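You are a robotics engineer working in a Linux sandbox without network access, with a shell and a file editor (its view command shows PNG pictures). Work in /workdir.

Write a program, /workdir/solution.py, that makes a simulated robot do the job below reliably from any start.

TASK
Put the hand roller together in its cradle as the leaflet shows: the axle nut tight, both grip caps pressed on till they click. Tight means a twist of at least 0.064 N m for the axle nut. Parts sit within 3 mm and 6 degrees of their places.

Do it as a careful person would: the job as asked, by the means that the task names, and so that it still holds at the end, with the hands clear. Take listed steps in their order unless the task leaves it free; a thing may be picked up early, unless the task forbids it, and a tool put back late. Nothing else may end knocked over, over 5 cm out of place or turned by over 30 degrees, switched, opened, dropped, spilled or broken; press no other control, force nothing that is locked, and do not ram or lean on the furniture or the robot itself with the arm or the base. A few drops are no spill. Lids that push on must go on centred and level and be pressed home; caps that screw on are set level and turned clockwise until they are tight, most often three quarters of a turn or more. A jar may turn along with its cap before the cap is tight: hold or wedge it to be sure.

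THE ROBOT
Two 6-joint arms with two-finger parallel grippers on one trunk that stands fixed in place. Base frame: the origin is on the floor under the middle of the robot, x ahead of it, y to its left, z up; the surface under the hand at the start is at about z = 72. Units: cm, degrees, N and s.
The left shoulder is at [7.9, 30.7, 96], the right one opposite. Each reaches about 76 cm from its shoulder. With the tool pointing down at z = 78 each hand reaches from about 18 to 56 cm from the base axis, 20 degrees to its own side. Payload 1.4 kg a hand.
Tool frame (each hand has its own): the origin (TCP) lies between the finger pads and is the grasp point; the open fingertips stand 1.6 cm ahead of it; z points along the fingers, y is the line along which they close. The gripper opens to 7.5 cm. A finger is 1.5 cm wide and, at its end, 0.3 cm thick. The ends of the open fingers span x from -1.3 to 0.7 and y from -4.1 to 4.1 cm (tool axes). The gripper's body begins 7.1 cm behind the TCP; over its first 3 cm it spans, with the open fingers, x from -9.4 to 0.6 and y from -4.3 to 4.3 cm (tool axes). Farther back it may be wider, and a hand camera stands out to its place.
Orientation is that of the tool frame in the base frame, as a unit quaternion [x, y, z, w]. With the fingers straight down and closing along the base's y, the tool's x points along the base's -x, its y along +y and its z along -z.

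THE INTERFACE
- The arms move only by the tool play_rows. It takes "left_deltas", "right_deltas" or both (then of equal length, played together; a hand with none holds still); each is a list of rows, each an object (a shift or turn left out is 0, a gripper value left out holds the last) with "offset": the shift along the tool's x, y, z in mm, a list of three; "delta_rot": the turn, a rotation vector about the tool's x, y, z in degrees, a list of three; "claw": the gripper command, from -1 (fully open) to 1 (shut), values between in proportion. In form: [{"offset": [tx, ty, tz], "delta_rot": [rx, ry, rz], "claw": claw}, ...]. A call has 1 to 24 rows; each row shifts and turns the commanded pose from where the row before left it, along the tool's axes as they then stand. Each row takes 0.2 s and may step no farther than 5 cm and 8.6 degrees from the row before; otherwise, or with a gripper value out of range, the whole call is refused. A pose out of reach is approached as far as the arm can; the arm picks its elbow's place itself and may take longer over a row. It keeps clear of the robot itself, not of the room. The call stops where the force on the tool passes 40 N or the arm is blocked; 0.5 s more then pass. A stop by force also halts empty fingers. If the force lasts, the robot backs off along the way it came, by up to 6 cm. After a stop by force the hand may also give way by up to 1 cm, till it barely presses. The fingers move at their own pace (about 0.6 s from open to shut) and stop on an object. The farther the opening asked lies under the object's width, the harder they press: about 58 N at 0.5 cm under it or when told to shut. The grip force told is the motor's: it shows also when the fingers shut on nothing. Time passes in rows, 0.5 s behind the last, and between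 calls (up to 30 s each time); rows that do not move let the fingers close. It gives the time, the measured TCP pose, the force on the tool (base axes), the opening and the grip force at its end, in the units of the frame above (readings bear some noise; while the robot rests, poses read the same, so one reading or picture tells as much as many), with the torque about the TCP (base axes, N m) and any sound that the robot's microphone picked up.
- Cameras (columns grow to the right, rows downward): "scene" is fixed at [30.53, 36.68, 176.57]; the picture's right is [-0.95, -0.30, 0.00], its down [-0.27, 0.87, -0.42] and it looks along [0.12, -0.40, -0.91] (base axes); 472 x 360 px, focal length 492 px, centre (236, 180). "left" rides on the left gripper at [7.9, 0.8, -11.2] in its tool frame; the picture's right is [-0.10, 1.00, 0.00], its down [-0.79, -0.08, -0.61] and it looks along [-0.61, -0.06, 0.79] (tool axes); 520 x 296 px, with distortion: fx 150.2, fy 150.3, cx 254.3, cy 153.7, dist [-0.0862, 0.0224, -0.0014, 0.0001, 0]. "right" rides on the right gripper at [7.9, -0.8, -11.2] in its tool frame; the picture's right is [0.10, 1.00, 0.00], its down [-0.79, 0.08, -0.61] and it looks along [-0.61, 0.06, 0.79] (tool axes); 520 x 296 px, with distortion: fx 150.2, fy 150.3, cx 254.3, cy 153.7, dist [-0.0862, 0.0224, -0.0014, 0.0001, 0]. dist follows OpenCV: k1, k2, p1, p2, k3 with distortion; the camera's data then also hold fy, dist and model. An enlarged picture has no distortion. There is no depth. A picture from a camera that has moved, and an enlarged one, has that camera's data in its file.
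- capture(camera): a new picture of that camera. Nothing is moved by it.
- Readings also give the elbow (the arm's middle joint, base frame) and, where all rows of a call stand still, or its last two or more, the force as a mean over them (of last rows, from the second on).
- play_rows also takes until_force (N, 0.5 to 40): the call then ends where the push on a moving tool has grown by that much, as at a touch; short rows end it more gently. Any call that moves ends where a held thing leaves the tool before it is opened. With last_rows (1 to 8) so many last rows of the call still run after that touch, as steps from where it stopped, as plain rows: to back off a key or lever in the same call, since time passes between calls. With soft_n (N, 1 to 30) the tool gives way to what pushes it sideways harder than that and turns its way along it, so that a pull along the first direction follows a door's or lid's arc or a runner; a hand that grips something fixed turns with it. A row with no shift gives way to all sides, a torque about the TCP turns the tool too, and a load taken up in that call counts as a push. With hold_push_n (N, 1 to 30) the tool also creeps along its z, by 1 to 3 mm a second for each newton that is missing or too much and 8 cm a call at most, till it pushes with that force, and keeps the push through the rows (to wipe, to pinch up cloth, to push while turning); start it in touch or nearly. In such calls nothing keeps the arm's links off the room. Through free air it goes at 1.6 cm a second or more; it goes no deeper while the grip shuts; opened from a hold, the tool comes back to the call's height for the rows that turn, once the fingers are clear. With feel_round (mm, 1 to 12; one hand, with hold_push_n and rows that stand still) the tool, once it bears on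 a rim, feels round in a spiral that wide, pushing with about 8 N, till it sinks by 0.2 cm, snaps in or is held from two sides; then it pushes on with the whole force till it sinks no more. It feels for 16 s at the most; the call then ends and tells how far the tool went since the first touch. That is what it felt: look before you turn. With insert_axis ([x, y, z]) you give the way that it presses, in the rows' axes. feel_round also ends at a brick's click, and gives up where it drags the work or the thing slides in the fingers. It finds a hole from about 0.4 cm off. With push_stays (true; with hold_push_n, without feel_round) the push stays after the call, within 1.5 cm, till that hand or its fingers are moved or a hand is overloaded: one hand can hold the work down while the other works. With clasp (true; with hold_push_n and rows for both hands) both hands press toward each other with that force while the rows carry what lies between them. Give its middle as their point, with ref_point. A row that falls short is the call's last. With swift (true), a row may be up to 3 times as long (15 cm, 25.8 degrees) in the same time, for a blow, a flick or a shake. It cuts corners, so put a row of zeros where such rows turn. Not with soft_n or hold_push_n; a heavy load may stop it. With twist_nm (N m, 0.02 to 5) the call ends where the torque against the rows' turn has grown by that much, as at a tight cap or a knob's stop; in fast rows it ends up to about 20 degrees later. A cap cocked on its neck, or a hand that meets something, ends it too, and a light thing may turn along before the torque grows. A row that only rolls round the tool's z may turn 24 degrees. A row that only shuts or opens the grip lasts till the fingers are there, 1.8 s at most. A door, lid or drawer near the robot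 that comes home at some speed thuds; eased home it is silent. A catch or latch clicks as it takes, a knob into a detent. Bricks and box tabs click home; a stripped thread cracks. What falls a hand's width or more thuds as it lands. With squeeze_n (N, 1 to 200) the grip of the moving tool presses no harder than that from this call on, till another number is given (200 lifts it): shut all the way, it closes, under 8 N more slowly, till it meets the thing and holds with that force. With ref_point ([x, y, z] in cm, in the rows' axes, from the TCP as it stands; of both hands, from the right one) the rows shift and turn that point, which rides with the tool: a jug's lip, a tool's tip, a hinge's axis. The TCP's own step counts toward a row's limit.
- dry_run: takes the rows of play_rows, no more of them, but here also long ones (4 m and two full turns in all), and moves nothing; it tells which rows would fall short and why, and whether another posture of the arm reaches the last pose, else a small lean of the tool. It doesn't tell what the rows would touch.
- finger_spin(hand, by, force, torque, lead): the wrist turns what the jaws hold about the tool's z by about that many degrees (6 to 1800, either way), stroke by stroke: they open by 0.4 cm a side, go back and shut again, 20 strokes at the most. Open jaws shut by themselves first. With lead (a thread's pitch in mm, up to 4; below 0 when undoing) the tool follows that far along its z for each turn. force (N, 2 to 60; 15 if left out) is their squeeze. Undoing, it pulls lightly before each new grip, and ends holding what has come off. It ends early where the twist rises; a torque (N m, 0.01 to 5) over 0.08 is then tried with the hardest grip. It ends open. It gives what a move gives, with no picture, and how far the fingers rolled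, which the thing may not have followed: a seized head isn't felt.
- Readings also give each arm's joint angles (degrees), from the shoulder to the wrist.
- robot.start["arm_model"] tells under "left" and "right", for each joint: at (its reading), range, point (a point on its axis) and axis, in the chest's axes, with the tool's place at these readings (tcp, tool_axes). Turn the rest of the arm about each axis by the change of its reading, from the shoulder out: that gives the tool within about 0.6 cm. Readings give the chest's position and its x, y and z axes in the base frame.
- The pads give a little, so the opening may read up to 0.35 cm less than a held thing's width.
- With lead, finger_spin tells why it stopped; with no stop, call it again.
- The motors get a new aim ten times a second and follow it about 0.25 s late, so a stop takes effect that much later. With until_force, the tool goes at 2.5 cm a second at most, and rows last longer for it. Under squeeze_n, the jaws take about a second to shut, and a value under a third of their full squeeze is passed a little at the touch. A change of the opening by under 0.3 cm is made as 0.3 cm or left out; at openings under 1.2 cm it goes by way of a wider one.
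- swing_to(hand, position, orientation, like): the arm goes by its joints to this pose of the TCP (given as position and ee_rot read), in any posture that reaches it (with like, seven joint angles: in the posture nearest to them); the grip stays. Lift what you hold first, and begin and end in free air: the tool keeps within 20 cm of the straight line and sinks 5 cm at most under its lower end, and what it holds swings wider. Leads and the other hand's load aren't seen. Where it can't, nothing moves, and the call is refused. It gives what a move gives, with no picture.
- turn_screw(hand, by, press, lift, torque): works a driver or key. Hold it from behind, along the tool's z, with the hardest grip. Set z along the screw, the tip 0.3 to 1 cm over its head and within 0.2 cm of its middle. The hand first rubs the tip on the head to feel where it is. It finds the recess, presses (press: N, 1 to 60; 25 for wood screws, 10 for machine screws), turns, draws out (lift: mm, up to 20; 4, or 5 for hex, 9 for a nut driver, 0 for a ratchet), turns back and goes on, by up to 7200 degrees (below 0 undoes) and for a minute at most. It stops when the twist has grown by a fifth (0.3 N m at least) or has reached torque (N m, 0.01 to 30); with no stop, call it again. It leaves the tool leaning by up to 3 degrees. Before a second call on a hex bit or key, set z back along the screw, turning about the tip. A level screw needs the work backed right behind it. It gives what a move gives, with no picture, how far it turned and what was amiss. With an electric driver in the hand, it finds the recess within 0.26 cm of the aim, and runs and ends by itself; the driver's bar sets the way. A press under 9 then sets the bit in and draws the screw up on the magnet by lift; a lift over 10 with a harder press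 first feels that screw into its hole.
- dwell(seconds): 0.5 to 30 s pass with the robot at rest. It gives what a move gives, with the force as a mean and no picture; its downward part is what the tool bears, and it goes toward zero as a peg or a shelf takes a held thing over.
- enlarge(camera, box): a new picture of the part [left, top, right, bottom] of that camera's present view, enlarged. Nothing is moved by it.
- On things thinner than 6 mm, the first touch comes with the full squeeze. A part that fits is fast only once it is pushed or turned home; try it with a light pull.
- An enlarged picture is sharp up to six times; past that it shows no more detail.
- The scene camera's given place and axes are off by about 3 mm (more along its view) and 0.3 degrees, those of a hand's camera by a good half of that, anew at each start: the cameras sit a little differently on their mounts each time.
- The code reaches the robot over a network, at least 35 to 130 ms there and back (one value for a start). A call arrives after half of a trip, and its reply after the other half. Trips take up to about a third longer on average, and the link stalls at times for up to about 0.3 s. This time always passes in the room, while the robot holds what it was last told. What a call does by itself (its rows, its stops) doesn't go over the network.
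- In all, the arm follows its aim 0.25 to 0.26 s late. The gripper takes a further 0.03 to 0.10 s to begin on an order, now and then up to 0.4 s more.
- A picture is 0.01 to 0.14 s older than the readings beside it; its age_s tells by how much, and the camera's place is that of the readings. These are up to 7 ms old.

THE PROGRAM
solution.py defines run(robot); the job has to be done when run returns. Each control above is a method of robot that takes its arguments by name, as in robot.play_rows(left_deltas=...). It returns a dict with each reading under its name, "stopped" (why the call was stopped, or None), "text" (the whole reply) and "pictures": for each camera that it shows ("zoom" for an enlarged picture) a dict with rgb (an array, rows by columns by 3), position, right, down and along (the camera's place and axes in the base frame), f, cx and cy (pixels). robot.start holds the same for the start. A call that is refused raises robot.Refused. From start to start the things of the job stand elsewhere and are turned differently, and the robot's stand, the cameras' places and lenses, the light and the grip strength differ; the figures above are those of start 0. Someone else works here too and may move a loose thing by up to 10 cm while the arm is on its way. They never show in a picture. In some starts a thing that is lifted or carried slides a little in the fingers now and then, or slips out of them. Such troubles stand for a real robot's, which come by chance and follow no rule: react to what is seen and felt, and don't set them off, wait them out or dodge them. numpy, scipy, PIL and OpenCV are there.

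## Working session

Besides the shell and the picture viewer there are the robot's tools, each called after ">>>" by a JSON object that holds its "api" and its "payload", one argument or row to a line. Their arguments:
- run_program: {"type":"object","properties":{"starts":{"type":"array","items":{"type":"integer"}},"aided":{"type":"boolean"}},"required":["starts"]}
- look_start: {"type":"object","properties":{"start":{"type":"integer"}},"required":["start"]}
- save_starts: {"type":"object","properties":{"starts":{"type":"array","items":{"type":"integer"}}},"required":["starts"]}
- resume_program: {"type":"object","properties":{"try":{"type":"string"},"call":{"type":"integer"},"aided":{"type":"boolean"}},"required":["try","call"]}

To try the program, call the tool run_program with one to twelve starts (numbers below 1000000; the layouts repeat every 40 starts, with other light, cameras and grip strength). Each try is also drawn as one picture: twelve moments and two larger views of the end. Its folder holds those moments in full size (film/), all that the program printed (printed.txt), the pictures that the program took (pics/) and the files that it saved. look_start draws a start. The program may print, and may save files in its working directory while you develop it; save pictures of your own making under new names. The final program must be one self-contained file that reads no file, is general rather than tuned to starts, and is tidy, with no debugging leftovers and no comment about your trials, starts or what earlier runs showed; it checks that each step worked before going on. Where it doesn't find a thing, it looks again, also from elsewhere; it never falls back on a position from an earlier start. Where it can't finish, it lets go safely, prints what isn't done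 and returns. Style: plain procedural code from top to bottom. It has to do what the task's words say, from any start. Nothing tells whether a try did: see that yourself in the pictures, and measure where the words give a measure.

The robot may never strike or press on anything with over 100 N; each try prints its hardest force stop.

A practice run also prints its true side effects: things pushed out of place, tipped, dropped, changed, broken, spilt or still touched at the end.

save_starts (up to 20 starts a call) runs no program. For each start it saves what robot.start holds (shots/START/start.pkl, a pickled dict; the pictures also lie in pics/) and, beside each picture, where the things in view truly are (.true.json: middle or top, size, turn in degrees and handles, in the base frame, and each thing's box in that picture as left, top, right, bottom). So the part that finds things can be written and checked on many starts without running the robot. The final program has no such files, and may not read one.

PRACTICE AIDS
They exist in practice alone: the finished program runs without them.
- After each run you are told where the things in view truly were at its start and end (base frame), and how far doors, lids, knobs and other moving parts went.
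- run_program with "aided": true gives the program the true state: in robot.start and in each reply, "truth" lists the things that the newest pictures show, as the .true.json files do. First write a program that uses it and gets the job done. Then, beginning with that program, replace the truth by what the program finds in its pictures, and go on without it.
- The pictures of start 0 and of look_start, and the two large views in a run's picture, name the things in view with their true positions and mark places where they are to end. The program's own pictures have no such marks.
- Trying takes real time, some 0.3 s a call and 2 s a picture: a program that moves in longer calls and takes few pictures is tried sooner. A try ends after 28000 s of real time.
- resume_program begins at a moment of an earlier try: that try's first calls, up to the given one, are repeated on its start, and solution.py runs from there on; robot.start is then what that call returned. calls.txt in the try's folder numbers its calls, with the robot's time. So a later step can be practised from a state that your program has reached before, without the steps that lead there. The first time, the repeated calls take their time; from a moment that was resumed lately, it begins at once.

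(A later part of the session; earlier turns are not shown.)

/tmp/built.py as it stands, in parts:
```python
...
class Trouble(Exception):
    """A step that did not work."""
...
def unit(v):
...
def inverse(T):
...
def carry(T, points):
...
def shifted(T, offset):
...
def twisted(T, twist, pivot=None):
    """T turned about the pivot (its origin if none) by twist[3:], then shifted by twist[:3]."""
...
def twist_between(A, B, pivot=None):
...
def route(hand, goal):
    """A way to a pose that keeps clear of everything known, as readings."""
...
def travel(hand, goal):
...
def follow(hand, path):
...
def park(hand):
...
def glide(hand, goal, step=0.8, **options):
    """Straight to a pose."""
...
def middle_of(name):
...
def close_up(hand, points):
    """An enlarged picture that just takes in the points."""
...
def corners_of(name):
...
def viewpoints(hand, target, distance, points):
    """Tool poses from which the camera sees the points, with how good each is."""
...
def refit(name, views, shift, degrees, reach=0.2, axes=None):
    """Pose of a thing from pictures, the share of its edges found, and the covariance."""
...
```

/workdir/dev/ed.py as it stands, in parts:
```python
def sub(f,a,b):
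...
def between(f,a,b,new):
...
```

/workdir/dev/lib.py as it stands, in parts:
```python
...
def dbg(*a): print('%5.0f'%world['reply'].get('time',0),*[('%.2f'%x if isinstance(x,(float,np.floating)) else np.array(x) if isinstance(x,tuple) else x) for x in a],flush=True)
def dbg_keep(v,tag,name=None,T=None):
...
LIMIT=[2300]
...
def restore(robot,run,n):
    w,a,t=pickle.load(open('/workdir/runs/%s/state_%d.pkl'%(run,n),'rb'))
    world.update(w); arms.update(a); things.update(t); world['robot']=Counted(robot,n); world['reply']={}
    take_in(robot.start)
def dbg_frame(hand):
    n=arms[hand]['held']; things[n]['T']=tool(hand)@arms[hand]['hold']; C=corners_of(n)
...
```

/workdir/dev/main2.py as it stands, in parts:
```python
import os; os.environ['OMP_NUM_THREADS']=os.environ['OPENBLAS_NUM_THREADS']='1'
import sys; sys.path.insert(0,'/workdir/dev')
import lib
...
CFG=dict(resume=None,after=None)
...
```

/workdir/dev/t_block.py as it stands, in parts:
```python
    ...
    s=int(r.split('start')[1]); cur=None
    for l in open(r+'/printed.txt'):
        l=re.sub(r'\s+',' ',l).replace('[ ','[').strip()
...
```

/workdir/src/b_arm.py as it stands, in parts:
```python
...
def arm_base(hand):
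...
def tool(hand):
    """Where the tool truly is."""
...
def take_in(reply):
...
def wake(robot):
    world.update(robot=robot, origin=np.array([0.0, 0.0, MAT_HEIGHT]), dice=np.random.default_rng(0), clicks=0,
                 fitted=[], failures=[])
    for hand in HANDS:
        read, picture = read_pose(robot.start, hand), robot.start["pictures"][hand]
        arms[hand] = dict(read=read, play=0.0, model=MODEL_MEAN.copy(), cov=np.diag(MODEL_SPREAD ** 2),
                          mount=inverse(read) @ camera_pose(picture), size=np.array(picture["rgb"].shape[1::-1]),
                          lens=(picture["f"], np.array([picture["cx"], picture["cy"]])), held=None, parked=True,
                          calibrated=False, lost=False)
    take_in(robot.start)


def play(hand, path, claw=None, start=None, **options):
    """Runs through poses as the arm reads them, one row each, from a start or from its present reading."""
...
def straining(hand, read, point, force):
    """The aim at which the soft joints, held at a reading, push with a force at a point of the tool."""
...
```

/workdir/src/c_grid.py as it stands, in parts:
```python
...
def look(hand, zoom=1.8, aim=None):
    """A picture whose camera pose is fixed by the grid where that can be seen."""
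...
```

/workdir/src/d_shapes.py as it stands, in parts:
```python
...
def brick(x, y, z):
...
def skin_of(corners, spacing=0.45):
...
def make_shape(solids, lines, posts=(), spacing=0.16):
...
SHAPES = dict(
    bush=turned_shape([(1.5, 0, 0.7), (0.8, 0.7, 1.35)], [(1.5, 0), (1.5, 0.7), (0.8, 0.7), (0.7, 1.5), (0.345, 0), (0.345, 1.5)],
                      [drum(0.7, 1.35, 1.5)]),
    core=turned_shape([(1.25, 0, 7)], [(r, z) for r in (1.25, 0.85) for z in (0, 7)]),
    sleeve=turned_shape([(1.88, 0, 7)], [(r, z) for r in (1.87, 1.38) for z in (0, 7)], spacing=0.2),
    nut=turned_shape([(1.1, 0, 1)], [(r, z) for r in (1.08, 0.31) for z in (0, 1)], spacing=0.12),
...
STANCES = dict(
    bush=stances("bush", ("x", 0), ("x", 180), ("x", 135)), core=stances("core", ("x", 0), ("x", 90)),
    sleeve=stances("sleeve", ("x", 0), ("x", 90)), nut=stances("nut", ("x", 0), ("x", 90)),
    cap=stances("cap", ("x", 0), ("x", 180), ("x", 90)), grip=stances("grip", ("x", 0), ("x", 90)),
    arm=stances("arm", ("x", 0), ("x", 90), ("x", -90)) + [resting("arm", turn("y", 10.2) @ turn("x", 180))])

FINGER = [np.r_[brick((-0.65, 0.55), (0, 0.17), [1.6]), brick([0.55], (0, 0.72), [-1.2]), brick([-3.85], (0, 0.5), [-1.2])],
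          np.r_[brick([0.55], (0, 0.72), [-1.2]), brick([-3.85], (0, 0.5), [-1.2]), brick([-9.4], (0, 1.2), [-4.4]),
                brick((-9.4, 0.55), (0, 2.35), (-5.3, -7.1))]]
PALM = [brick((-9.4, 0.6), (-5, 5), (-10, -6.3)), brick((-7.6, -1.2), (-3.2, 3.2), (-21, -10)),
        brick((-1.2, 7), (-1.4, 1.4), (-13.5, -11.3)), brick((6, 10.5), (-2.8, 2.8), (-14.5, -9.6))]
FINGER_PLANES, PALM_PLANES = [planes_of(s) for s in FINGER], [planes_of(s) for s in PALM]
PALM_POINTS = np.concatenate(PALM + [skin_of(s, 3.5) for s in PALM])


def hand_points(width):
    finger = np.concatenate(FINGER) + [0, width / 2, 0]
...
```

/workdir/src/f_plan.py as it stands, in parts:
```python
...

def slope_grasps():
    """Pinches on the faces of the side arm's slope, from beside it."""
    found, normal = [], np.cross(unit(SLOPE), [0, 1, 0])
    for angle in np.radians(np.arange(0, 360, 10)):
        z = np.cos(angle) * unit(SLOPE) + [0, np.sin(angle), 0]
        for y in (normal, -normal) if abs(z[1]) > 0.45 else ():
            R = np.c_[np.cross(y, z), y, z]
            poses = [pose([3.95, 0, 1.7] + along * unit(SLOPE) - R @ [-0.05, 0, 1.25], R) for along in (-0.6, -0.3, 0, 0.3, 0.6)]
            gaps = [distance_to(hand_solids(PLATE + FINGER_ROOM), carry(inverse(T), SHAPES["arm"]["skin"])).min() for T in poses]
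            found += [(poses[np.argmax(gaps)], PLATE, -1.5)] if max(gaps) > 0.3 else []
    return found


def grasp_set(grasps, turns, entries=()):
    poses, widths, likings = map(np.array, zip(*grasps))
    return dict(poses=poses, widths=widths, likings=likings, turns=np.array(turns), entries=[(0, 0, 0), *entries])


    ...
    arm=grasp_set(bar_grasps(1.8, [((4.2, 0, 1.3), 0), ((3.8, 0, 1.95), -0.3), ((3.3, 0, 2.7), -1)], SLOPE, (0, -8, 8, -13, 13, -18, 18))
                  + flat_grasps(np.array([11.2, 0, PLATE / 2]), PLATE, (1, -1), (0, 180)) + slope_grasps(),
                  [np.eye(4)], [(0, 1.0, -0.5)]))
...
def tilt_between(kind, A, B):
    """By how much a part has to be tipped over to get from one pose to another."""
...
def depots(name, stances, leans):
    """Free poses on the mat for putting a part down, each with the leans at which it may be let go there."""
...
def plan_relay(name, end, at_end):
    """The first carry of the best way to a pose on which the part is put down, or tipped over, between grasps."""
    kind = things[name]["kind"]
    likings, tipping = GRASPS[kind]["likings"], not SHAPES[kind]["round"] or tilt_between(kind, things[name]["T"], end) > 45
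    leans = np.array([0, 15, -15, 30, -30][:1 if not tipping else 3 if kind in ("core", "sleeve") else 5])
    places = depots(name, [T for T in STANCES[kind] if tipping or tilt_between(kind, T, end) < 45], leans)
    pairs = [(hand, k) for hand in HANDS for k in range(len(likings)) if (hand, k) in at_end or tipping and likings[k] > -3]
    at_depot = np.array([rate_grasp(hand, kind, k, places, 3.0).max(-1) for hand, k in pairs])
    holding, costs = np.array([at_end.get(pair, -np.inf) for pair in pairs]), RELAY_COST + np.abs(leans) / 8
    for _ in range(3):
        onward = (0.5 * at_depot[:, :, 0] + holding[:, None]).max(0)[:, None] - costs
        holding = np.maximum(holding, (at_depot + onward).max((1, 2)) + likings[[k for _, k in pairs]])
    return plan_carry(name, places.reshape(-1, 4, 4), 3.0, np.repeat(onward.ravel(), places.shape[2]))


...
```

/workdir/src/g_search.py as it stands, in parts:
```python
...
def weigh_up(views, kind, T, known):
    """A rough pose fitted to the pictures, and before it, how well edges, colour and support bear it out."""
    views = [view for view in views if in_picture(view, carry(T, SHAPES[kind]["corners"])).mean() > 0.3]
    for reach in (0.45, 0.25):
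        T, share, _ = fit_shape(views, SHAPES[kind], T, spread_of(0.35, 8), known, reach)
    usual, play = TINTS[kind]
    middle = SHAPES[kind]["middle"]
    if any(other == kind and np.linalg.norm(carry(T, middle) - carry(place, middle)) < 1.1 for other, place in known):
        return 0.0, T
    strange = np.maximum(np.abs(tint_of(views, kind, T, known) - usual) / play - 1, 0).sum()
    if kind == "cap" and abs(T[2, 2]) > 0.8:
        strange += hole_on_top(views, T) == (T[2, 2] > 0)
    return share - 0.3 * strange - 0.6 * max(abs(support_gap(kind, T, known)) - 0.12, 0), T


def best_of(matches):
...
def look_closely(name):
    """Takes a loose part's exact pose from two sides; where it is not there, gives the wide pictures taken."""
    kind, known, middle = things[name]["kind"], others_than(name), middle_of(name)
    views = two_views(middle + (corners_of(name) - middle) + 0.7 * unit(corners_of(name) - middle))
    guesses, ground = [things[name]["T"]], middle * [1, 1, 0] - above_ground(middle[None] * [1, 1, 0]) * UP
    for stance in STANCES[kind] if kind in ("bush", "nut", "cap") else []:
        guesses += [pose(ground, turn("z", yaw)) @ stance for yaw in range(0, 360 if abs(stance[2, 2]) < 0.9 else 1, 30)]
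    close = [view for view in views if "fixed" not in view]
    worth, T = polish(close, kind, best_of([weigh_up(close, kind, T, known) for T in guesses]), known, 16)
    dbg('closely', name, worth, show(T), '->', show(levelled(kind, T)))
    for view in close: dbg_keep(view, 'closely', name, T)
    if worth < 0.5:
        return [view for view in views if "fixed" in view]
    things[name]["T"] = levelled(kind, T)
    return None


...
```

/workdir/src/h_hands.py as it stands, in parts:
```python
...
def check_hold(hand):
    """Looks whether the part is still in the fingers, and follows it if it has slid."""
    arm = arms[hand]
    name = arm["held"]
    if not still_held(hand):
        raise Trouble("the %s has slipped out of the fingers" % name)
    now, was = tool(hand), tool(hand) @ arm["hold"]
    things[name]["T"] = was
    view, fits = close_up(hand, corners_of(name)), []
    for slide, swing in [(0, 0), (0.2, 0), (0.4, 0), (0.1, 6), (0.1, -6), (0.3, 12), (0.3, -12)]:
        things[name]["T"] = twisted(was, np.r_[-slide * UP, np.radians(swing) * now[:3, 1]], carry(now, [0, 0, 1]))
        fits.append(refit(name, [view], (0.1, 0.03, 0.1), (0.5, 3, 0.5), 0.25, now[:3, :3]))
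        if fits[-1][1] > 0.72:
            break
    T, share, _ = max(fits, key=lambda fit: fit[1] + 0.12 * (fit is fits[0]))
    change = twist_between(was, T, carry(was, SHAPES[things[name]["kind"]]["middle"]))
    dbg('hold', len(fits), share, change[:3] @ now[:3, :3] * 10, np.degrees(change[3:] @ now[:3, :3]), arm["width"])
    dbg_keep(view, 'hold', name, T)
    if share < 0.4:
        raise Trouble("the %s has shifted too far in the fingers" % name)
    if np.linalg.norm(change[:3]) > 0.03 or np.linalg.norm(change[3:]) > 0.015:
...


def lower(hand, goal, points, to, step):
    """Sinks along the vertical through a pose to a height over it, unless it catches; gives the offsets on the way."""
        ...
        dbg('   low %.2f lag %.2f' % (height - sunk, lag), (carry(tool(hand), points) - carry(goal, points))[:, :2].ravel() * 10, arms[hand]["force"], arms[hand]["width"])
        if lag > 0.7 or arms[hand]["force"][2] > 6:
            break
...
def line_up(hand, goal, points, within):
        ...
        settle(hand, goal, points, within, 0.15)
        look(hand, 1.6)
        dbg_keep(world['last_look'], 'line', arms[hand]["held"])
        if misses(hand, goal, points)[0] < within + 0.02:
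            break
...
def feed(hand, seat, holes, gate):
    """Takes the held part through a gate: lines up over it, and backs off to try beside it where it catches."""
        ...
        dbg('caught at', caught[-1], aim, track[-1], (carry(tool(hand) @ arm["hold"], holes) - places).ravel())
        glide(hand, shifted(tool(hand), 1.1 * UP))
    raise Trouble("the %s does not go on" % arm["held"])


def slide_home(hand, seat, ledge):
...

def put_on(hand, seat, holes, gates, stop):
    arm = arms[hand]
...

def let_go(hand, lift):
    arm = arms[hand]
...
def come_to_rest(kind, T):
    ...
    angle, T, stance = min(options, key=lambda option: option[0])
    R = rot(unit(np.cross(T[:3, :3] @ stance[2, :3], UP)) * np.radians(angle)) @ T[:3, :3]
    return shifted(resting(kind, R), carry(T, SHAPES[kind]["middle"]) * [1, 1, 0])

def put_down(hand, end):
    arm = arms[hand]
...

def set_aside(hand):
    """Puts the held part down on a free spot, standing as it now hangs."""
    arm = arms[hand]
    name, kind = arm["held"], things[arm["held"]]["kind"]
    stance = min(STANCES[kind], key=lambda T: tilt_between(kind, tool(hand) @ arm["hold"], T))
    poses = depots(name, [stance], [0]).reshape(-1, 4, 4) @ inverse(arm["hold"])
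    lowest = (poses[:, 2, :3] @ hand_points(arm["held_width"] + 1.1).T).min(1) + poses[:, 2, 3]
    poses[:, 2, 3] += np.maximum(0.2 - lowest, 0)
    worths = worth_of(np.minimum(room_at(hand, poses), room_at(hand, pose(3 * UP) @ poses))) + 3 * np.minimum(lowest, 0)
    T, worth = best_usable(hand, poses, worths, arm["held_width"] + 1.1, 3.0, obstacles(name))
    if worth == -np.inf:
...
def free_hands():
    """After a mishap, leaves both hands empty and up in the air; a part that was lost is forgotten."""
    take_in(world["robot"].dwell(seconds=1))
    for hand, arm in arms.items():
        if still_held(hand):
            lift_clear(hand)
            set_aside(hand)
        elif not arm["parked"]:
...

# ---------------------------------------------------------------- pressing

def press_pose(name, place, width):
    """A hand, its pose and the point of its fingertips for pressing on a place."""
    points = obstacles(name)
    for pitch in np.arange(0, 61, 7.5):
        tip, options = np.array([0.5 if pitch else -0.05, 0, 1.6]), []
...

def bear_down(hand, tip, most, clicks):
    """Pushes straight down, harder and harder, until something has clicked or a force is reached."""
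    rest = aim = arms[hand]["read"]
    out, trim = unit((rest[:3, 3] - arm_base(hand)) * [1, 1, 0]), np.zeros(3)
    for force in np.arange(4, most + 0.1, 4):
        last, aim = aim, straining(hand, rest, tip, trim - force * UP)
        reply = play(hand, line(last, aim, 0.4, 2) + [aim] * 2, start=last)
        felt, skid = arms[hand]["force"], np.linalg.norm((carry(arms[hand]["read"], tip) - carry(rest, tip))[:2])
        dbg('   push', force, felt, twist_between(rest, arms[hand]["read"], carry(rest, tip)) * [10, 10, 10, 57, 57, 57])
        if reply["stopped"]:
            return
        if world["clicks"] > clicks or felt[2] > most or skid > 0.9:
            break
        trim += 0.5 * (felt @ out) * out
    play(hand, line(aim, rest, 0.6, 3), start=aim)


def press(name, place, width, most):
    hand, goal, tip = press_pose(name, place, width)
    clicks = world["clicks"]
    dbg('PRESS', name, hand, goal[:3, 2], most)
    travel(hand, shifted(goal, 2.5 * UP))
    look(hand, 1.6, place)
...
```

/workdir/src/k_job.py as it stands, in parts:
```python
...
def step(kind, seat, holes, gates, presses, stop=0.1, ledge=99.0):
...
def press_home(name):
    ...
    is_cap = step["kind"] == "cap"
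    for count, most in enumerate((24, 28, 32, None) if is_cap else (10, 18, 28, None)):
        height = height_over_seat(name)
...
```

```bash
cd /workdir; python3 dev/brief.py 037_start8 zzz 0 1e9 170
```

```text
129 TEST fine 4 8 [-6.1 -1.6 7.2] [-0.84 1.73 -2.21 0.03 0.12 0.15] 3.14 4.75
132 TEST fine 8 11 [-3.2 -1.3 11.4] [-2.28 1.24 -4.73 0.23 0.31 -0.13] 8.11 13.19
135 NOTE 94 stopped in row 7 (right hand): the arm was blocked (hand on something outside); the commanded pose is now the measured one
135 TEST fine 10 7 [-1.8 -0.4 0.] [5.17 3.45 3.99 1. -1.81 -0.06] 11.86 19.92
154 TEST nostill 4 8 [-0.8 -0.5 6.6] [0.92 -1.07 -1.84 0.15 -0.44 -0.1] 3.20 5.31
156 TEST nostill 8 8 [0.4 0.3 10.] [0.18 -0.74 -3.45 0.19 -0.32 0.05] 6.60 10.59
160 TEST nostill 16 16 [-7. -0.7 19.2] [-1.3 -1.9 -7.55 0.1 0.43 -0.19] 12.45 19.24
177 TEST fast20 4 8 [-0.6 -0.3 7.] [0.67 1.11 -1.74 0.52 -0.25 -0.17] 3.22 5.24
179 TEST fast20 8 8 [-1.8 -0.3 9.8] [-0. 0.79 -3.38 0.45 0.04 -0.21] 6.53 10.15
181 NOTE 136 stopped in row 5 (right hand): the arm was blocked (hand on something outside); the commanded pose is now the measured one
181 TEST fast20 20 5 [-3.1 -0.9 0.3] [5.22 4.4 2.37 1.22 -1.61 -0.1] 17.31 27.50
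203 TEST fast20still 4 8 [-0.3 -0.3 5.3] [-0.8 0.29 -1.5 0.08 0.06 -0.23] 3.20 4.86
205 TEST fast20still 8 8 [-0.7 0.1 9.] [-1.54 0.01 -2.82 0.2 0.19 -0.28] 6.48 9.88
208 NOTE 162 stopped in row 10 (right hand): the arm was blocked (hand on something outside); the commanded pose is now the measured one
208 TEST fast20still 20 10 [-3.6 -1.1 1.] [2.38 1.99 1.61 1.13 -1.88 -0.02] 16.82 27.21
226 TEST slow24 4 8 [-3.1 -1.2 6.5] [-0.21 -0.16 -1.66 -0.21 0.43 -0.04] 3.18 4.36
229 TEST slow24 8 10 [-2.4 -2. 10.1] [-0.96 0.98 -3.63 -0.02 0.25 -0.11] 7.31 11.38
234 NOTE 184 stopped in row 17 (right hand): the arm was blocked (hand on something outside); the commanded pose is now the measured one
234 TEST slow24 24 17 [-8.7 -3. 1.4] [4.15 2.5 2.97 0.95 -1.68 -0.33] 21.32 34.58
249 TEST hold 4 8 [-1.6 -1.3 5.4] [-1.25 2.12 -2.02 0.03 0.16 0.13] 3.15 4.72
252 TEST hold 8 9 [1.7 0. 10.3] [-1.78 1.82 -3.93 -0. 0.27 0.13] 6.86 10.61
255 NOTE 203 stopped in row 12 (right hand): the arm was blocked (hand on something outside); the commanded pose is now the measured one
255 TEST hold 20 12 [-1.4 -0.5 0.2] [4.63 3.24 2.55 0.59 -1.65 -0.1] 16.76 26.26
274 TEST until 4 8 [-2.9 0.1 7.3] [1.09 -0.65 -1.75 0.27 -0.31 -0.16] 3.22 5.22
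276 TEST until 8 9 [-0.1 -0.3 11.4] [0.02 0.37 -3.38 0.28 -0.09 0.] 7.19 11.47
282 NOTE 225 stopped in row 12 (right hand): the arm was blocked (hand on something outside); the commanded pose is now the measured one
282 TEST until 20 12 [-4. -0.9 -0.1] [6.39 2.8 3.33 1.43 -1.96 0.22] 17.59 28.25
REAL 253 CPU 2 MEM 115
```

```bash
cd /workdir; grep -h " closely " runs/03[456]*/printed.txt | sed 's/\[.*//' | awk '{k=$3; if (NF>4) k=$4; v[k]=v[k]" "$NF} END {for (k in v) print k, v[k]}' | while read k rest; do echo $k $(echo $rest | tr ' ' '\n' | sort -n | head -22 | tr '\n' ' ') "n=$(echo $rest | wc -w)"; done; grep -H " closely " runs/03[456]*/printed.txt | grep -E " 0\.[56][0-9] +\[" | sed 's/  */ /g; s/->.*//; s/printed.txt//'; cat dev/ed.py
```

```text
core 0.84 0.88 0.89 0.89 0.89 0.90 0.91 0.91 0.91 0.91 0.91 0.92 0.92 0.93 0.93 0.94 0.94 0.94 0.96 0.97 n=20
cap 0.77 0.81 0.81 0.82 0.87 0.88 0.89 0.90 0.91 0.92 0.93 0.93 0.93 0.93 0.93 0.94 0.94 0.94 0.95 0.95 0.97 0.98 n=23
nut 0.63 0.66 0.67 0.71 0.72 0.74 0.75 0.76 0.76 0.77 0.77 0.78 n=12
arm -0.32 -0.16 -0.15 -0.03 0.03 0.09 0.20 0.26 0.32 0.39 0.39 0.39 0.40 0.41 0.41 0.51 0.52 0.54 0.57 0.59 0.59 0.61 n=61
bush -0.33 -0.31 -0.29 0.76 0.80 0.81 0.81 0.81 0.81 0.81 0.81 0.82 0.82 0.83 0.83 0.83 0.84 0.84 0.84 0.88 0.88 0.89 n=43
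grip -1.13 -1.02 -0.10 -0.07 -0.06 -0.06 0.01 0.07 0.12 0.13 0.14 0.18 0.24 0.31 0.37 0.41 0.54 0.60 0.60 0.66 0.67 0.71 n=65
sleeve 0.64 0.91 0.91 0.92 0.92 0.93 0.93 0.93 0.94 0.94 0.94 0.95 0.95 0.95 0.96 0.96 0.96 0.97 0.97 0.97 0.98 0.99 n=22
runs/034_start14/: 643 closely nut 0.66 [ 0.76 -9.85 0.02] tilt 2.2 yaw 1.2 
runs/034_start3/: 312 closely sleeve 0.64 [-2.57 -4.42 0.19] tilt 0.7 yaw -29.0 
runs/035_start11/: 914 closely arm 0.54 [-18.61 -12.94 0.34] tilt 90.1 yaw 88.5 
runs/035_start13/: 902 closely nut 0.63 [-0.2 -2.36 -0.01] tilt 6.5 yaw 8.0 
runs/035_start14/: 994 closely nut 0.67 [ 0.77 -9.87 0.03] tilt 1.6 yaw 35.1 
runs/035_start6/: 614 closely grip 0.67 [-16.76 -14.93 0.1 ] tilt 15.3 yaw 100.1 
runs/035_start6/: 865 closely arm 0.59 [-13.15 21.8 0.9 ] tilt 86.5 yaw -69.6 
runs/035_start9/: 588 closely grip 0.60 [ 1.45 -33.84 -0.29] tilt 1.0 yaw 149.7 
runs/036_start3/: 902 closely grip 0.54 [ -4.57 -29.61 1.46] tilt 92.3 yaw 90.0 
runs/036_start3/: 1341 closely arm 0.59 [-10.67 7.32 0.86] tilt 86.1 yaw 90.5 
runs/036_start6/: 776 closely grip 0.60 [ 2.14 -25.37 1.48] tilt 98.1 yaw -97.9 
runs/036_start8/: 1091 closely arm 0.57 [ 3.93 23.9 0.91] tilt 86.2 yaw 164.2 
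runs/036_start8/: 1269 closely arm 0.52 [ 2.89 28.7 0.92] tilt 86.4 yaw -158.0 
runs/036_start8/: 2283 closely arm 0.51 [ 3.09 25.58 0.93] tilt 86.3 yaw -157.9 
runs/036_start9/: 527 closely grip 0.66 [ 1.39 -33.81 -0.22] tilt 0.8 yaw 149.7 
runs/036_start9/: 913 closely arm 0.61 [-5.39 17.29 0.92] tilt 86.3 yaw 73.2 
runs/036_start9/: 1437 closely arm 0.61 [-5.18 17.21 0.9 ] tilt 86.3 yaw 74.0 
def sub(f,a,b):
    f='/workdir/'+f; s=open(f).read(); assert s.count(a)>=1,(f,a); open(f,'w').write(s.replace(a,b))
def between(f,a,b,new):
    f='/workdir/'+f; s=open(f).read(); i=s.index(a); j=s.index(b,i+1) if b else len(s); open(f,'w').write(s[:i]+new+s[j:])
```

```bash
cd /workdir; python3 dev/brief.py 035_start14 'hold|caught|in fingers|shut' 230 640 130 | head -70
```

```text
233 hold 1 0.98 [0. 0.07 -0.11] [-0.05 -0.07 -0.01] 2.44
248 seated core 0.93 [0.06 0.1 0.01]
257 PLAN sleeve True left -0.30 [-0.2 0.16 -0.97] [-0.04 -0.26 -0.97] [5.6 6.01 1.08]
270 shut 3.31 5.10 [0.5 0.8 1.3]
270 in fingers 0.51 [-0.56 0.49 0.85 0. -0.02 -0.] [-1.53 0. 6.4]
272 hold 7 0.71 [1.47 0.34 -2.15] [-0.08 0.04 -0.02] 3.31
278 hold 7 0.69 [0.12 0.03 -0.35] [0.11 -0.56 0.03] 3.31
284 hold 7 0.67 [0.03 0.02 -0.02] [-0. 0.13 -0.] 3.66
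314 hold 3 0.67 [-0.56 0.32 -0.01] [-0.59 -0.42 -0.16] 3.67
314 caught at [0.03 -0.15] [0. 0.] [0.1 -0.12 7.24] [0.05 -0.03 7.22]
327 hold 7 0.66 [1.73 -0.36 -0.83] [0.66 2.86 0.15] 3.67
327 caught at [0. 0.1] [-0.01 0.1] [0.19 -0.06 7.16] [0.19 -0.29 7.3]
346 hold 7 0.63 [2.64 -0.17 -3.7] [-0.12 6.32 -0.02] 3.66
346 caught at [0.11 -0.01] [-0.04 0.03] [0.34 -0. 6.68] [0.21 -0.53 7.12]
355 hold 7 0.39 [1.27 0.32 -1.07] [-0.18 1.97 -0.03] 3.67
Trying again: the sleeve has shifted too far in the fingers
381 PLAN sleeve True left -0.30 [-0.25 0.05 -0.97] [-0.04 -0.26 -0.97] [5.57 6.03 8.08]
393 shut 3.49 2.00 [2.9 -0.6 0.3]
393 in fingers 0.57 [-0.52 -0.29 0.83 0.08 0.01 0.] [0.26 -0.03 -0.42]
395 hold 7 0.63 [1.15 0.27 -1.74] [0.08 0.16 0.02] 3.49
400 hold 1 0.72 [0.39 0.16 -0.73] [0.28 -0.63 0.08] 3.49
407 hold 3 0.68 [0.04 0.02 0.1] [0.02 0.15 0.] 3.66
432 hold 1 0.74 [0.78 0.22 -5.11] [-0.46 -0.17 -0.13] 3.67
432 caught at [0.06 -0.15] [0. 0.] [0.1 -0.21 6.59] [0.06 -0.13 7.11]
447 hold 1 0.72 [1.91 -0.13 -6.04] [0.29 0.08 0.08] 3.66
447 caught at [0.07 -0.05] [-0.03 0.1] [-0.02 -0.09 6.49] [-0.03 -0.01 7.13]
464 hold 7 0.66 [0.46 0.08 -1.95] [-0.33 -1.02 -0.09] 3.67
464 caught at [-0.07 -0.03] [-0.07 0.12] [0.1 -0.25 7.08] [0.01 -0.06 7.28]
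473 hold 7 0.66 [0.62 -0.01 -1.08] [-0.11 0.97 -0.04] 3.67
473 caught at [0.03 0.1] [-0.02 0.19] [0.06 -0.1 7.13] [0.01 0.01 7.25]
490 hold 7 0.31 [1.21 0.23 0.46] [-0.28 2.89 -0.11] 3.70
Trying again: the sleeve has shifted too far in the fingers
518 PLAN sleeve True left -0.45 [0.36 -0.12 -0.92] [0.34 -0.19 -0.92] [5.57 6.03 8.08]
532 shut 3.51 2.40 [-0.3 -0.1 0.6]
532 in fingers 0.75 [-0.29 0.45 0.26 0.02 -0.02 -0.] [-0.21 0.01 -0.33]
533 hold 1 0.75 [0.15 0.04 -0.22] [-0.04 -0.03 0.01] 3.51
538 hold 2 0.70 [-0.06 -0.13 0.1] [0.5 -0.07 -0.2] 3.51
544 hold 4 0.69 [0.08 -0.13 -0.06] [0.57 -0.05 -0.23] 3.67
556 hold 4 0.67 [1.25 0.07 -0.72] [-0.08 2.33 0.02] 3.66
556 caught at [0.01 0.03] [0. 0.] [0.34 -0.38 6.88] [0.1 -0.23 6.9]
568 hold 4 0.65 [0.79 0.04 -1.19] [-0.24 1.95 0.1] 3.66
568 caught at [0.19 -0.18] [0.04 -0.08] [0.46 -0.28 6.9] [0.29 -0.22 6.97]
588 hold 7 0.70 [0.53 0.09 -0.22] [0.14 3.09 -0.11] 3.66
588 caught at [0.08 -0.09] [-0.01 -0.04] [0.33 -0.22 6.9] [0.1 -0.13 6.9]
597 hold 1 0.77 [-0.14 -0.05 0.13] [0.09 -0.18 -0.05] 3.66
621 seated sleeve 0.78 [0.04 -0.08 -0.02]
630 PLAN upper bush True left -0.84 [-0.13 0.02 -0.99] [0.1 0.08 -0.99] [5.53 5.94 8.78]
```

```bash
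cd /workdir; cp -r src src_036; cat > /tmp/e1.py <<'EOF'
import sys; sys.path.insert(0,'/workdir/dev')
from ed import *
# pressing
between('src/h_hands.py','def bear_down','def press(name','''def bear_down(hand, tip, most, clicks):
    """Pushes straight down, lightly and then in ever harder thrusts, until something has clicked or a force is reached."""
    rest, steady = arms[hand]["read"], np.zeros(3)
    out, trim = unit((rest[:3, 3] - arm_base(hand)) * [1, 1, 0]), np.zeros(3)

    def ramp(first, last, rows):
        return [straining(hand, rest, tip, force) for force in np.linspace(first, last, rows + 1)[1:]]

    for force in np.arange(4, most + 0.1, 4):
        before, peak, steady = steady, trim - force * UP, trim - min(force, STEADY_PUSH) * UP
        path = ramp(before, peak, 6 if force <= STEADY_PUSH else 11) + ramp(peak, peak, 3) + ramp(peak, steady, 8 * (force > STEADY_PUSH))
        reply = play(hand, path, start=straining(hand, rest, tip, before))
        dbg('   push', force, arms[hand]["force"], twist_between(rest, arms[hand]["read"], carry(rest, tip)) * [10, 10, 10, 57, 57, 57])
        if reply["stopped"]:
            return
        if world["clicks"] > clicks or np.linalg.norm((carry(arms[hand]["read"], tip) - carry(rest, tip))[:2]) > 0.9:
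            break
        trim += 0.35 * (force <= STEADY_PUSH) * (arms[hand]["force"] @ out) * out
    play(hand, ramp(steady, np.zeros(3), 6), start=path[-1])


''')
sub('src/h_hands.py','''# ---------------------------------------------------------------- pressing

''','''# ---------------------------------------------------------------- pressing

STEADY_PUSH = 8


''')
sub('src/k_job.py','''(24, 28, 32, None) if is_cap else (10, 18, 28, None)''','''(24, 28, 32, None) if is_cap else (20, 24, 28, None) if step["kind"] == "bush" else (8, 16, 24, None)''')
# side stance
sub('src/d_shapes.py','("x", 90), ("x", -90)) + [resting','("x", 86.3), ("x", -86.3)) + [resting')
sub('src/g_search.py','''    if kind == "cap" and abs''','''    if kind == "arm" and abs(T[2, 1]) > 0.95:
        strange = 0  # upright steel mirrors the mat
    if kind == "cap" and abs''')
between('src/h_hands.py','    R = rot(unit(np.cross(T[:3, :3] @ stance[2, :3], UP))','def put_down','''    corners = carry(T, SHAPES[kind]["corners"])
    foot = corners[corners[:, 2] < corners[:, 2].min() + 0.05].mean(0)
    T = twisted(T, np.r_[0, 0, 0, unit(np.cross(T[:3, :3] @ stance[2, :3], UP)) * np.radians(angle)], foot)
    return shifted(T, -carry(T, SHAPES[kind]["corners"])[:, 2].min() * UP)


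''')
# grasps
between('src/f_plan.py','def slope_grasps','def grasp_set','')
sub('src/f_plan.py',' + slope_grasps()','')
sub('src/f_plan.py','''not SHAPES[kind]["round"] or tilt_between''','''kind == "arm" or tilt_between''')
between('src/h_hands.py','def set_aside','    lowest = (poses','''def set_aside(hand):
    """Puts the held part down on a free spot, if possible standing as it now hangs."""
    arm = arms[hand]
    name, kind = arm["held"], things[arm["held"]]["kind"]
    places = depots(name, STANCES[kind], [0])[:, 0]
    tilts = np.repeat([tilt_between(kind, tool(hand) @ arm["hold"], T) for T in places[:, 0]], places.shape[1])
    poses = places.reshape(-1, 4, 4) @ inverse(arm["hold"])
''')
sub('src/h_hands.py','+ 3 * np.minimum(lowest, 0)\n','+ 3 * np.minimum(lowest, 0) - tilts / 15\n')
sub('src/h_hands.py','if lag > 0.7 or arms[hand]["force"][2] > 6:','if lag > 0.7 or arms[hand]["force"][2] > 6 and sunk < 0.15:')
sub('src/g_search.py','if worth < 0.5:\n        return [view','if worth < 0.56:\n        return [view')
# watcher
sub('src/b_arm.py','calibrated=False, lost=False)','calibrated=False, lost=False, watcher=None)')
sub('src/d_shapes.py','''PALM_POINTS = np.concatenate(PALM + [skin_of(s, 3.5) for s in PALM])
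''','''PALM_POINTS = np.concatenate(PALM + [skin_of(s, 3.5) for s in PALM])
SHAPES["hand"] = make_shape([np.r_[s + [0, 0.4, 0], s * [1, -1, 1] - [0, 0.4, 0]] for s in FINGER]
                            + [brick((-12, 13), (-7.5, 7.5), (-35, -6.3))], [FINGER[0]])
''')
sub('src/h_hands.py','''    view, fits = close_up(hand, corners_of(name)), []
''','''    view, fits = close_up(arm["watcher"] or hand, corners_of(name)), []
    shifts, turns = ((0.2, 0.1, 0.2), (1, 3, 1)) if arm["watcher"] else ((0.1, 0.03, 0.1), (0.5, 3, 0.5))
    if arm["watcher"]:
        things["hand"]["T"] = now
''')
sub('src/h_hands.py','refit(name, [view], (0.1, 0.03, 0.1), (0.5, 3, 0.5), 0.25, now[:3, :3])','refit(name, [view], shifts, turns, 0.25, now[:3, :3])')
sub('src/h_hands.py','''        look(hand, 1.6)
        dbg_keep(world['last_look'], 'line', arms[hand]["held"])
''','''        if not arms[hand]["watcher"]:
            look(hand, 1.6)
            dbg_keep(world['last_look'], 'line', arms[hand]["held"])
''')
sub('src/h_hands.py','''        glide(hand, shifted(tool(hand), 1.1 * UP))
''','''        glide(hand, shifted(tool(hand), 1.1 * UP))
        if arm["watcher"]:
            check_hold(hand)
''')
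between('src/h_hands.py','def put_on','def let_go','''def post_watcher(hand):
    """Brings the other hand's camera over the held part, which a level hand's own camera sees only edge on."""
    arm, other = arms[hand], HANDS[hand == "left"]
    name, arm["watcher"] = arm["held"], other
    things[name]["T"], things["hand"] = tool(hand) @ arm["hold"], dict(kind="hand", T=tool(hand))
    options = [option for distance in (22, 26, 31) for option in viewpoints(other, middle_of(name), distance, corners_of(name)[::5])]
    if not options:
        raise Trouble("no place to watch from")
    arms[other]["parked"] = False
    follow(other, route(other, best_of(options)[2]))
    look(other, 1.6, middle_of(name) * [1, 1, 0])


def recall_watcher(hand):
    other, arms[hand]["watcher"] = arms[hand]["watcher"], None
    if other:
        try:
            park(other)
        finally:
            del things["hand"]


def put_on(hand, seat, holes, gates, stop):
    arm = arms[hand]
    travel(hand, shifted(seat @ inverse(arm["hold"]), (gates[0][0] + 1.6) * UP))
    look(hand, 1.6)
    if abs(tool(hand)[2, 1]) > 0.8:
        post_watcher(hand)
    check_hold(hand)
    for gate in gates:
        feed(hand, seat, holes, gate)
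    lower(hand, seat @ inverse(arm["hold"]), carry(arm["hold"], holes), stop, 0.5)
    recall_watcher(hand)


''')
sub('src/h_hands.py','''    take_in(world["robot"].dwell(seconds=1))
    for hand, arm in arms.items():
''','''    take_in(world["robot"].dwell(seconds=1))
    for hand in HANDS:
        recall_watcher(hand)
    for hand, arm in arms.items():
''')
sub('dev/lib.py','''    take_in(robot.start)
def dbg_frame''','''    for a in arms.values(): a.setdefault('watcher',None)
    take_in(robot.start)
def dbg_frame''')
EOF
python3 /tmp/e1.py; cd dev; time python3 t_far.py 3,3 6,-2 9,-2 6,-7 3,8 3,13
```

```text
start 3 [57.5  3.  72.6]
  grip 1.0s right -15.9 [ 0.5  -0.5  -0.71] [ 0.21  0.71 -0.68] x [ 0.21 -0.71 -0.68] room 2.1 [ 5.5 -5.2  5.9] tilt 17.0 yaw 90.0 
  arm 3.2s left -8.1 [ 0. -0. -1.] [ 0.72  0.42 -0.55] x [-0.5   0.87  0.  ] room 10.9 [-6.93 19.04  1.35] tilt 56.3 yaw 120.0 RELAY
  arm 0.5s left -1.3 [-0.06 -0.03 -1.  ] [ 1.  0. -0.] x [ 0. -1. -0.] room 3.6 [5.5 6.  6.7] tilt 0.0 yaw -90.0 
start 6 [57.5 -2.  72.6]
  grip 1.2s right -14.5 [-0.11  0.7  -0.71] [ 0.16  0.71 -0.69] x [ 0.16 -0.71 -0.69] room 2.0 [ 5.5 -5.2  5.9] tilt 13.0 yaw 90.0 
  arm 2.4s right -8.8 [ 0.09 -0.09 -0.99] [ 0.82 -0.13 -0.55] x [-0.11 -0.99  0.07] room 4.0 [-10.59   7.3    1.35] tilt 56.3 yaw 90.0 RELAY
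  arm 0.4s left -1.3 [-0.06 -0.   -1.  ] [ 1.  0. -0.] x [ 0. -1. -0.] room 5.6 [5.5 6.  6.7] tilt 0.0 yaw -90.0 
start 9 [57.5 -2.  72.6]
  grip 0.9s right -15.0 [ 0.61 -0.35 -0.71] [ 0.16  0.71 -0.69] x [ 0.16 -0.71 -0.69] room 2.0 [ 5.5 -5.2  5.9] tilt 13.0 yaw -90.0 
  arm 2.2s right -10.1 [ 0.17  0.47 -0.87] [ 0.79  0.37 -0.48] x [-0.54  0.79 -0.28] room 2.8 [ 3.38 22.37  1.35] tilt 56.3 yaw 150.0 RELAY
  arm 0.4s left -1.3 [-0.03 -0.06 -1.  ] [ 1.  0. -0.] x [ 0. -1. -0.] room 5.6 [5.5 6.  6.7] tilt 0.0 yaw -90.0 
start 6 [57.5 -7.  72.6]
  grip 1.0s right -13.3 [-0.11  0.7  -0.71] [ 0.16  0.71 -0.69] x [ 0.16 -0.71 -0.69] room 2.1 [ 5.5 -5.2  5.9] tilt 13.0 yaw -90.0 
  arm 2.4s right -8.2 [-0.  0. -1.] [ 0.8  -0.22 -0.55] x [-0.26 -0.97 -0.  ] room 6.5 [-12.63   7.2    1.35] tilt 56.3 yaw 75.0 RELAY
  arm 0.4s left -1.3 [-0.06  0.02 -1.  ] [ 1.  0. -0.] x [ 0. -1. -0.] room 3.6 [5.5 6.  6.7] tilt 0.0 yaw -90.0 
start 3 [57.5  8.  72.6]
  grip 0.9s right -18.7 [ 0.5  -0.5  -0.71] [ 0.25  0.71 -0.66] x [ 0.25 -0.71 -0.66] room 3.0 [ 5.5 -5.2  5.9] tilt 21.0 yaw 90.0 
  arm 3.0s left -8.3 [ 0. -0. -1.] [ 0.8  -0.22 -0.55] x [0.26 0.97 0.  ] room 3.6 [-12.63   7.2    1.35] tilt 56.3 yaw 75.0 RELAY
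  arm 0.4s left -1.5 [-0.1  -0.11 -0.99] [ 0.99  0.13 -0.  ] x [-0.13  0.99  0.  ] room 5.7 [5.5 6.  6.7] tilt 0.0 yaw -90.0 
start 3 [57.5 13.  72.6]
  grip 0.9s left -15.9 [ 0.5  -0.5  -0.71] [ 0.16 -0.71 -0.69] x [ 0.16  0.71 -0.69] room 2.0 [ 5.5 -5.2  5.9] tilt 13.0 yaw -90.0 
  arm 2.7s left -8.3 [ 0. -0. -1.] [ 0.83 -0.   -0.55] x [0. 1. 0.] room 4.7 [-10.59   7.3    1.35] tilt 56.3 yaw 90.0 RELAY
  arm 0.4s left -1.5 [-0.06 -0.13 -0.99] [ 0.99  0.13 -0.  ] x [-0.13  0.99  0.  ] room 4.3 [5.5 6.  6.7] tilt 0.0 yaw -90.0 
real	0m25.677s
user	0m24.635s
sys	0m0.150s
```

```bash
cd /workdir; python3 - <<'EOF'
import sys; sys.path.insert(0,'/workdir/dev')
from ed import *
sub('src/f_plan.py','np.array([0, 15, -15, 30, -30][:1 if not tipping else 3 if kind in ("core", "sleeve") else 5])','np.array([0, 15, -15, 24, -24, 30, -30][:1 if not tipping else 3 if kind in ("core", "sleeve") else 7])')
EOF
cat > solution.py <<'EOF'
import sys; sys.path.insert(0,'/workdir/dev')
from main2 import *
CFG['skip']=('lower bush','core','sleeve','upper bush','nut','near cap','far cap')
LIMIT[0]=900
EOF
cd dev; python3 t_far.py 3,3 9,-2 | cut -c1-170
```

```text
start 3 [57.5  3.  72.6]
  grip 0.9s right -15.9 [ 0.5  -0.5  -0.71] [ 0.21  0.71 -0.68] x [ 0.21 -0.71 -0.68] room 2.1 [ 5.5 -5.2  5.9] tilt 17.0 yaw 90.0 
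  arm 3.2s left -7.6 [ 0. -0. -1.] [ 0.77  0.44 -0.46] x [-0.5   0.87  0.  ] room 9.5 [-6.85 19.08  1.28] tilt 62.3 yaw 120.0 RELAY
  arm 0.4s left -1.3 [-0.06 -0.03 -1.  ] [ 1.  0. -0.] x [ 0. -1. -0.] room 3.6 [5.5 6.  6.7] tilt 0.0 yaw -90.0 
start 9 [57.5 -2.  72.6]
  grip 0.9s right -15.0 [ 0.61 -0.35 -0.71] [ 0.16  0.71 -0.69] x [ 0.16 -0.71 -0.69] room 2.0 [ 5.5 -5.2  5.9] tilt 13.0 yaw -90.0 
  arm 2.4s right -8.7 [ 0.21  0.57 -0.79] [ 0.88  0.3  -0.37] x [-0.42  0.86 -0.28] room 3.3 [ 3.42 22.45  1.28] tilt 62.3 yaw 150.0 RELAY
  arm 0.4s left -1.3 [-0.03 -0.06 -1.  ] [ 1.  0. -0.] x [ 0. -1. -0.] room 5.6 [5.5 6.  6.7] tilt 0.0 yaw -90.0 
```

>>> {"api": "run_program", "payload": {
  "starts": [3,6,8,9,43,46],
  "aided": true
}}

```text
start 3: the program ran to its end; ended at 271 s after 199 calls; force stops 0; side effects: none; picture: runs/038_start3/film.png
truly, at the start (base frame, cm): nylon bush middle [51.4, 35.0, 73.3], turned 179.0 degrees; roller core middle [54.2, 22.2, 76.1], turned -168.0 degrees; rubber sleeve middle [54.8, -1.3, 76.1], turned -109.0 degrees; nylon bush middle [61.0, 27.0, 73.3], turned 90.0 degrees; wooden grip middle [52.6, -32.4, 73.7], turned 135.0 degrees; side arm middle [41.8, 8.2, 74.3], turned 94.0 degrees; axle nut middle [46.5, -10.2, 73.1], turned 50.0 degrees
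truly, at the end (base frame, cm): nylon bush middle [51.4, 35.0, 73.3], turned 179.0 degrees; roller core middle [54.2, 22.2, 76.1], turned -168.0 degrees; rubber sleeve middle [54.8, -1.3, 76.1], turned -109.0 degrees; nylon bush middle [61.0, 27.0, 73.3], turned 90.0 degrees; wooden grip middle [63.0, -2.1, 77.1], turned -90.0 degrees; side arm middle [41.9, 8.2, 74.3], turned 94.0 degrees; axle nut middle [46.5, -10.2, 73.1], turned 50.0 degrees; grip cap middle [50.3, -0.1, 73.2], turned 21.0 degrees; grip cap middle [44.3, -17.4, 73.2], turned 103.0 degrees
ot done: lower bush, core, sleeve, upper bush, arm, nut, near cap, far cap
REAL 252 CPU 33 MEM 354

start 6: the program ran to its end; ended at 791 s after 630 calls; force stops 0; side effects: none; picture: runs/038_start6/film.png
truly, at the start (base frame, cm): nylon bush middle [52.3, 29.6, 73.3], turned -148.0 degrees; roller core middle [43.7, 16.3, 76.1], turned 12.0 degrees; rubber sleeve middle [45.9, 25.6, 76.1], turned -5.0 degrees; nylon bush middle [61.0, 22.0, 73.3], turned 90.0 degrees; wooden grip middle [40.3, -16.5, 73.6], turned 99.0 degrees; side arm middle [48.2, -0.9, 75.1], turned 135.0 degrees; axle nut middle [51.6, -14.2, 73.1], turned -26.0 degrees
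truly, at the end (base frame, cm): nylon bush middle [52.3, 29.6, 73.3], turned -148.0 degrees; roller core middle [43.7, 16.3, 76.1], turned 12.0 degrees; rubber sleeve middle [45.9, 25.6, 76.1], turned -5.0 degrees; nylon bush middle [61.0, 22.0, 73.3], turned 90.0 degrees; wooden grip middle [63.0, -7.1, 77.1], turned 90.0 degrees; side arm middle [63.1, -3.7, 80.0], turned -91.0 degrees; axle nut middle [51.6, -14.2, 73.1], turned -26.0 degrees; grip cap middle [48.5, -20.4, 73.2], turned -73.0 degrees
01]
Not done: lower bush, core, sleeve, upper bush, nut, near cap, far cap
REAL 738 CPU 90 MEM 384

start 8: the program ran to its end; ended at 904 s after 917 calls; force stops 0; side effects: none; picture: runs/038_start8/film.png
truly, at the start (base frame, cm): nylon bush middle [59.6, -21.6, 73.3], turned -117.0 degrees; roller core middle [55.2, 27.2, 76.1], turned -179.0 degrees; rubber sleeve middle [55.9, 11.3, 76.1], turned 177.0 degrees; wooden grip middle [45.1, -21.9, 73.7], turned -30.0 degrees; side arm middle [50.1, -6.8, 75.1], turned 13.0 degrees; axle nut middle [40.4, 8.2, 72.9], turned -49.0 degrees; grip cap middle [49.2, -38.9, 73.2], turned 65.0 degrees; grip cap middle [54.1, -17.5, 73.2], turned -165.0 degrees; project board middle [57.5, -7.0, 74.3], turned -90.0 degrees; roller frame middle [63.0, -8.7, 77.7], turned -90.0 degrees
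truly, at the end (base frame, cm): nylon bush middle [59.6, -21.6, 73.3], turned -117.0 degrees; roller core middle [55.2, 27.2, 76.1], turned -179.0 degrees; rubber sleeve middle [55.9, 11.3, 76.1], turned 177.0 degrees; nylon bush middle [61.0, 17.0, 73.3], turned 90.0 degrees; wooden grip middle [63.0, -12.2, 77.3], turned 90.0 degrees; side arm middle [63.1, -8.7, 80.1], turned -90.0 degrees; axle nut middle [40.3, 8.2, 72.9], turned -49.0 degrees; grip cap middle [49.2, -38.9, 73.2], turned 65.0 degrees; grip cap middle [54.1, -17.5, 73.2], turned -165.0 degrees; roller frame middle [63.0, -8.7, 77.8], turned -90.0 degrees; project board middle [57.5, -7.0, 74.3], turned -90.0 degrees; hand roller leaflet middle [89.9, -14.9, 85.3], turned -78.0 degrees
aise Abort()
                                     ^^^^^^^^^^^^^
lib.Abort
REAL 1284 CPU 46 MEM 353

start 9: the program ran to its end; ended at 567 s after 438 calls; force stops 0; side effects: none; picture: runs/038_start9/film.png
truly, at the start (base frame, cm): nylon bush middle [43.1, 13.8, 73.3], turned 16.0 degrees; roller core middle [43.9, 8.6, 76.1], turned 133.0 degrees; rubber sleeve middle [44.8, -1.1, 76.1], turned -47.0 degrees; nylon bush middle [61.0, 22.0, 73.3], turned 90.0 degrees; wooden grip middle [58.7, -35.7, 73.7], turned -30.0 degrees; side arm middle [53.2, -3.2, 74.5], turned -110.0 degrees; axle nut middle [50.2, -37.0, 73.1], turned 177.0 degrees; grip cap middle [43.0, -29.0, 73.2], turned -45.0 degrees; grip cap middle [46.5, -24.7, 73.2], turned 88.0 degrees
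truly, at the end (base frame, cm): nylon bush middle [43.1, 13.8, 73.3], turned 16.0 degrees; roller core middle [43.9, 8.6, 76.1], turned 133.0 degrees; rubber sleeve middle [45.4, -4.1, 76.1], turned -46.0 degrees; nylon bush middle [61.0, 22.0, 73.3], turned 90.0 degrees; wooden grip middle [62.9, -7.3, 77.1], turned 90.0 degrees; side arm middle [63.0, -3.8, 80.0], turned -90.0 degrees; axle nut middle [50.2, -37.0, 73.1], turned 177.0 degrees; grip cap middle [43.0, -29.0, 73.2], turned -45.0 degrees; grip cap middle [46.5, -24.7, 73.2], turned 88.0 degrees
01]
Not done: lower bush, core, sleeve, upper bush, nut, near cap, far cap
REAL 549 CPU 74 MEM 383

start 43: the program ran to its end; ended at 266 s after 214 calls; force stops 0; side effects: none; picture: runs/038_start43/film.png
truly, at the start (base frame, cm): nylon bush middle [51.4, 35.0, 73.3], turned 178.0 degrees; roller core middle [54.2, 22.2, 76.1], turned -168.0 degrees; rubber sleeve middle [54.8, -1.3, 76.1], turned -109.0 degrees; nylon bush middle [61.0, 27.0, 73.3], turned 90.0 degrees; wooden grip middle [52.6, -32.4, 73.7], turned 135.0 degrees; side arm middle [41.9, 8.2, 74.3], turned 94.0 degrees; axle nut middle [46.5, -10.2, 73.1], turned 50.0 degrees; project board middle [57.5, 3.0, 74.3], turned -90.0 degrees; roller frame middle [63.0, 1.3, 77.7], turned -90.0 degrees
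truly, at the end (base frame, cm): nylon bush middle [51.4, 35.0, 73.3], turned 179.0 degrees; roller core middle [54.2, 22.2, 76.1], turned -168.0 degrees; rubber sleeve middle [54.8, -1.3, 76.1], turned -109.0 degrees; nylon bush middle [61.0, 27.0, 73.3], turned 90.0 degrees; wooden grip middle [63.1, -2.2, 77.1], turned -90.0 degrees; side arm middle [41.9, 8.2, 74.3], turned 94.0 degrees; axle nut middle [46.5, -10.2, 73.1], turned 50.0 degrees; grip cap middle [50.3, -0.1, 73.2], turned 21.0 degrees; grip cap middle [44.3, -17.4, 73.2], turned 103.0 degrees
ot done: lower bush, core, sleeve, upper bush, arm, nut, near cap, far cap
REAL 264 CPU 40 MEM 370

start 46: the program ran to its end; ended at 901 s after 835 calls; force stops 0; side effects: none; picture: runs/038_start46/film.png
truly, at the start (base frame, cm): nylon bush middle [52.3, 29.6, 73.3], turned -148.0 degrees; roller core middle [43.7, 16.3, 76.1], turned 12.0 degrees; rubber sleeve middle [45.9, 25.6, 76.1], turned -5.0 degrees; nylon bush middle [61.0, 22.0, 73.3], turned 90.0 degrees; wooden grip middle [40.3, -16.5, 73.6], turned 99.0 degrees; side arm middle [48.2, -0.9, 75.1], turned 135.0 degrees; axle nut middle [51.6, -14.2, 73.1], turned -26.0 degrees; grip cap middle [48.5, -20.4, 73.2], turned -72.0 degrees; grip cap middle [59.6, 2.5, 73.2], turned -42.0 degrees; project board middle [57.5, -2.0, 74.3], turned -90.0 degrees; roller frame middle [63.0, -3.7, 77.7], turned -90.0 degrees
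truly, at the end (base frame, cm): nylon bush middle [52.3, 29.6, 73.3], turned -148.0 degrees; roller core middle [43.7, 16.3, 76.1], turned 12.0 degrees; rubber sleeve middle [45.9, 25.6, 76.1], turned -5.0 degrees; nylon bush middle [61.0, 22.0, 73.3], turned 90.0 degrees; wooden grip middle [63.1, -7.1, 77.1], turned 90.0 degrees; side arm middle [53.7, 13.0, 74.3], turned -165.0 degrees; axle nut middle [51.6, -14.2, 73.1], turned -26.0 degrees; grip cap middle [48.5, -20.4, 73.2], turned -72.0 degrees; grip cap middle [59.6, 2.5, 73.2], turned -42.0 degrees; project board middle [57.5, -2.0, 74.3], turned -90.0 degrees; roller frame middle [63.1, -3.7, 77.7], turned -90.0 degrees; hand roller leaflet middle [90.3, -5.7, 85.3], turned -88.0 degrees
raise Abort()
                                     ^^^^^^^^^^^^^
lib.Abort
REAL 852 CPU 83 MEM 353
```

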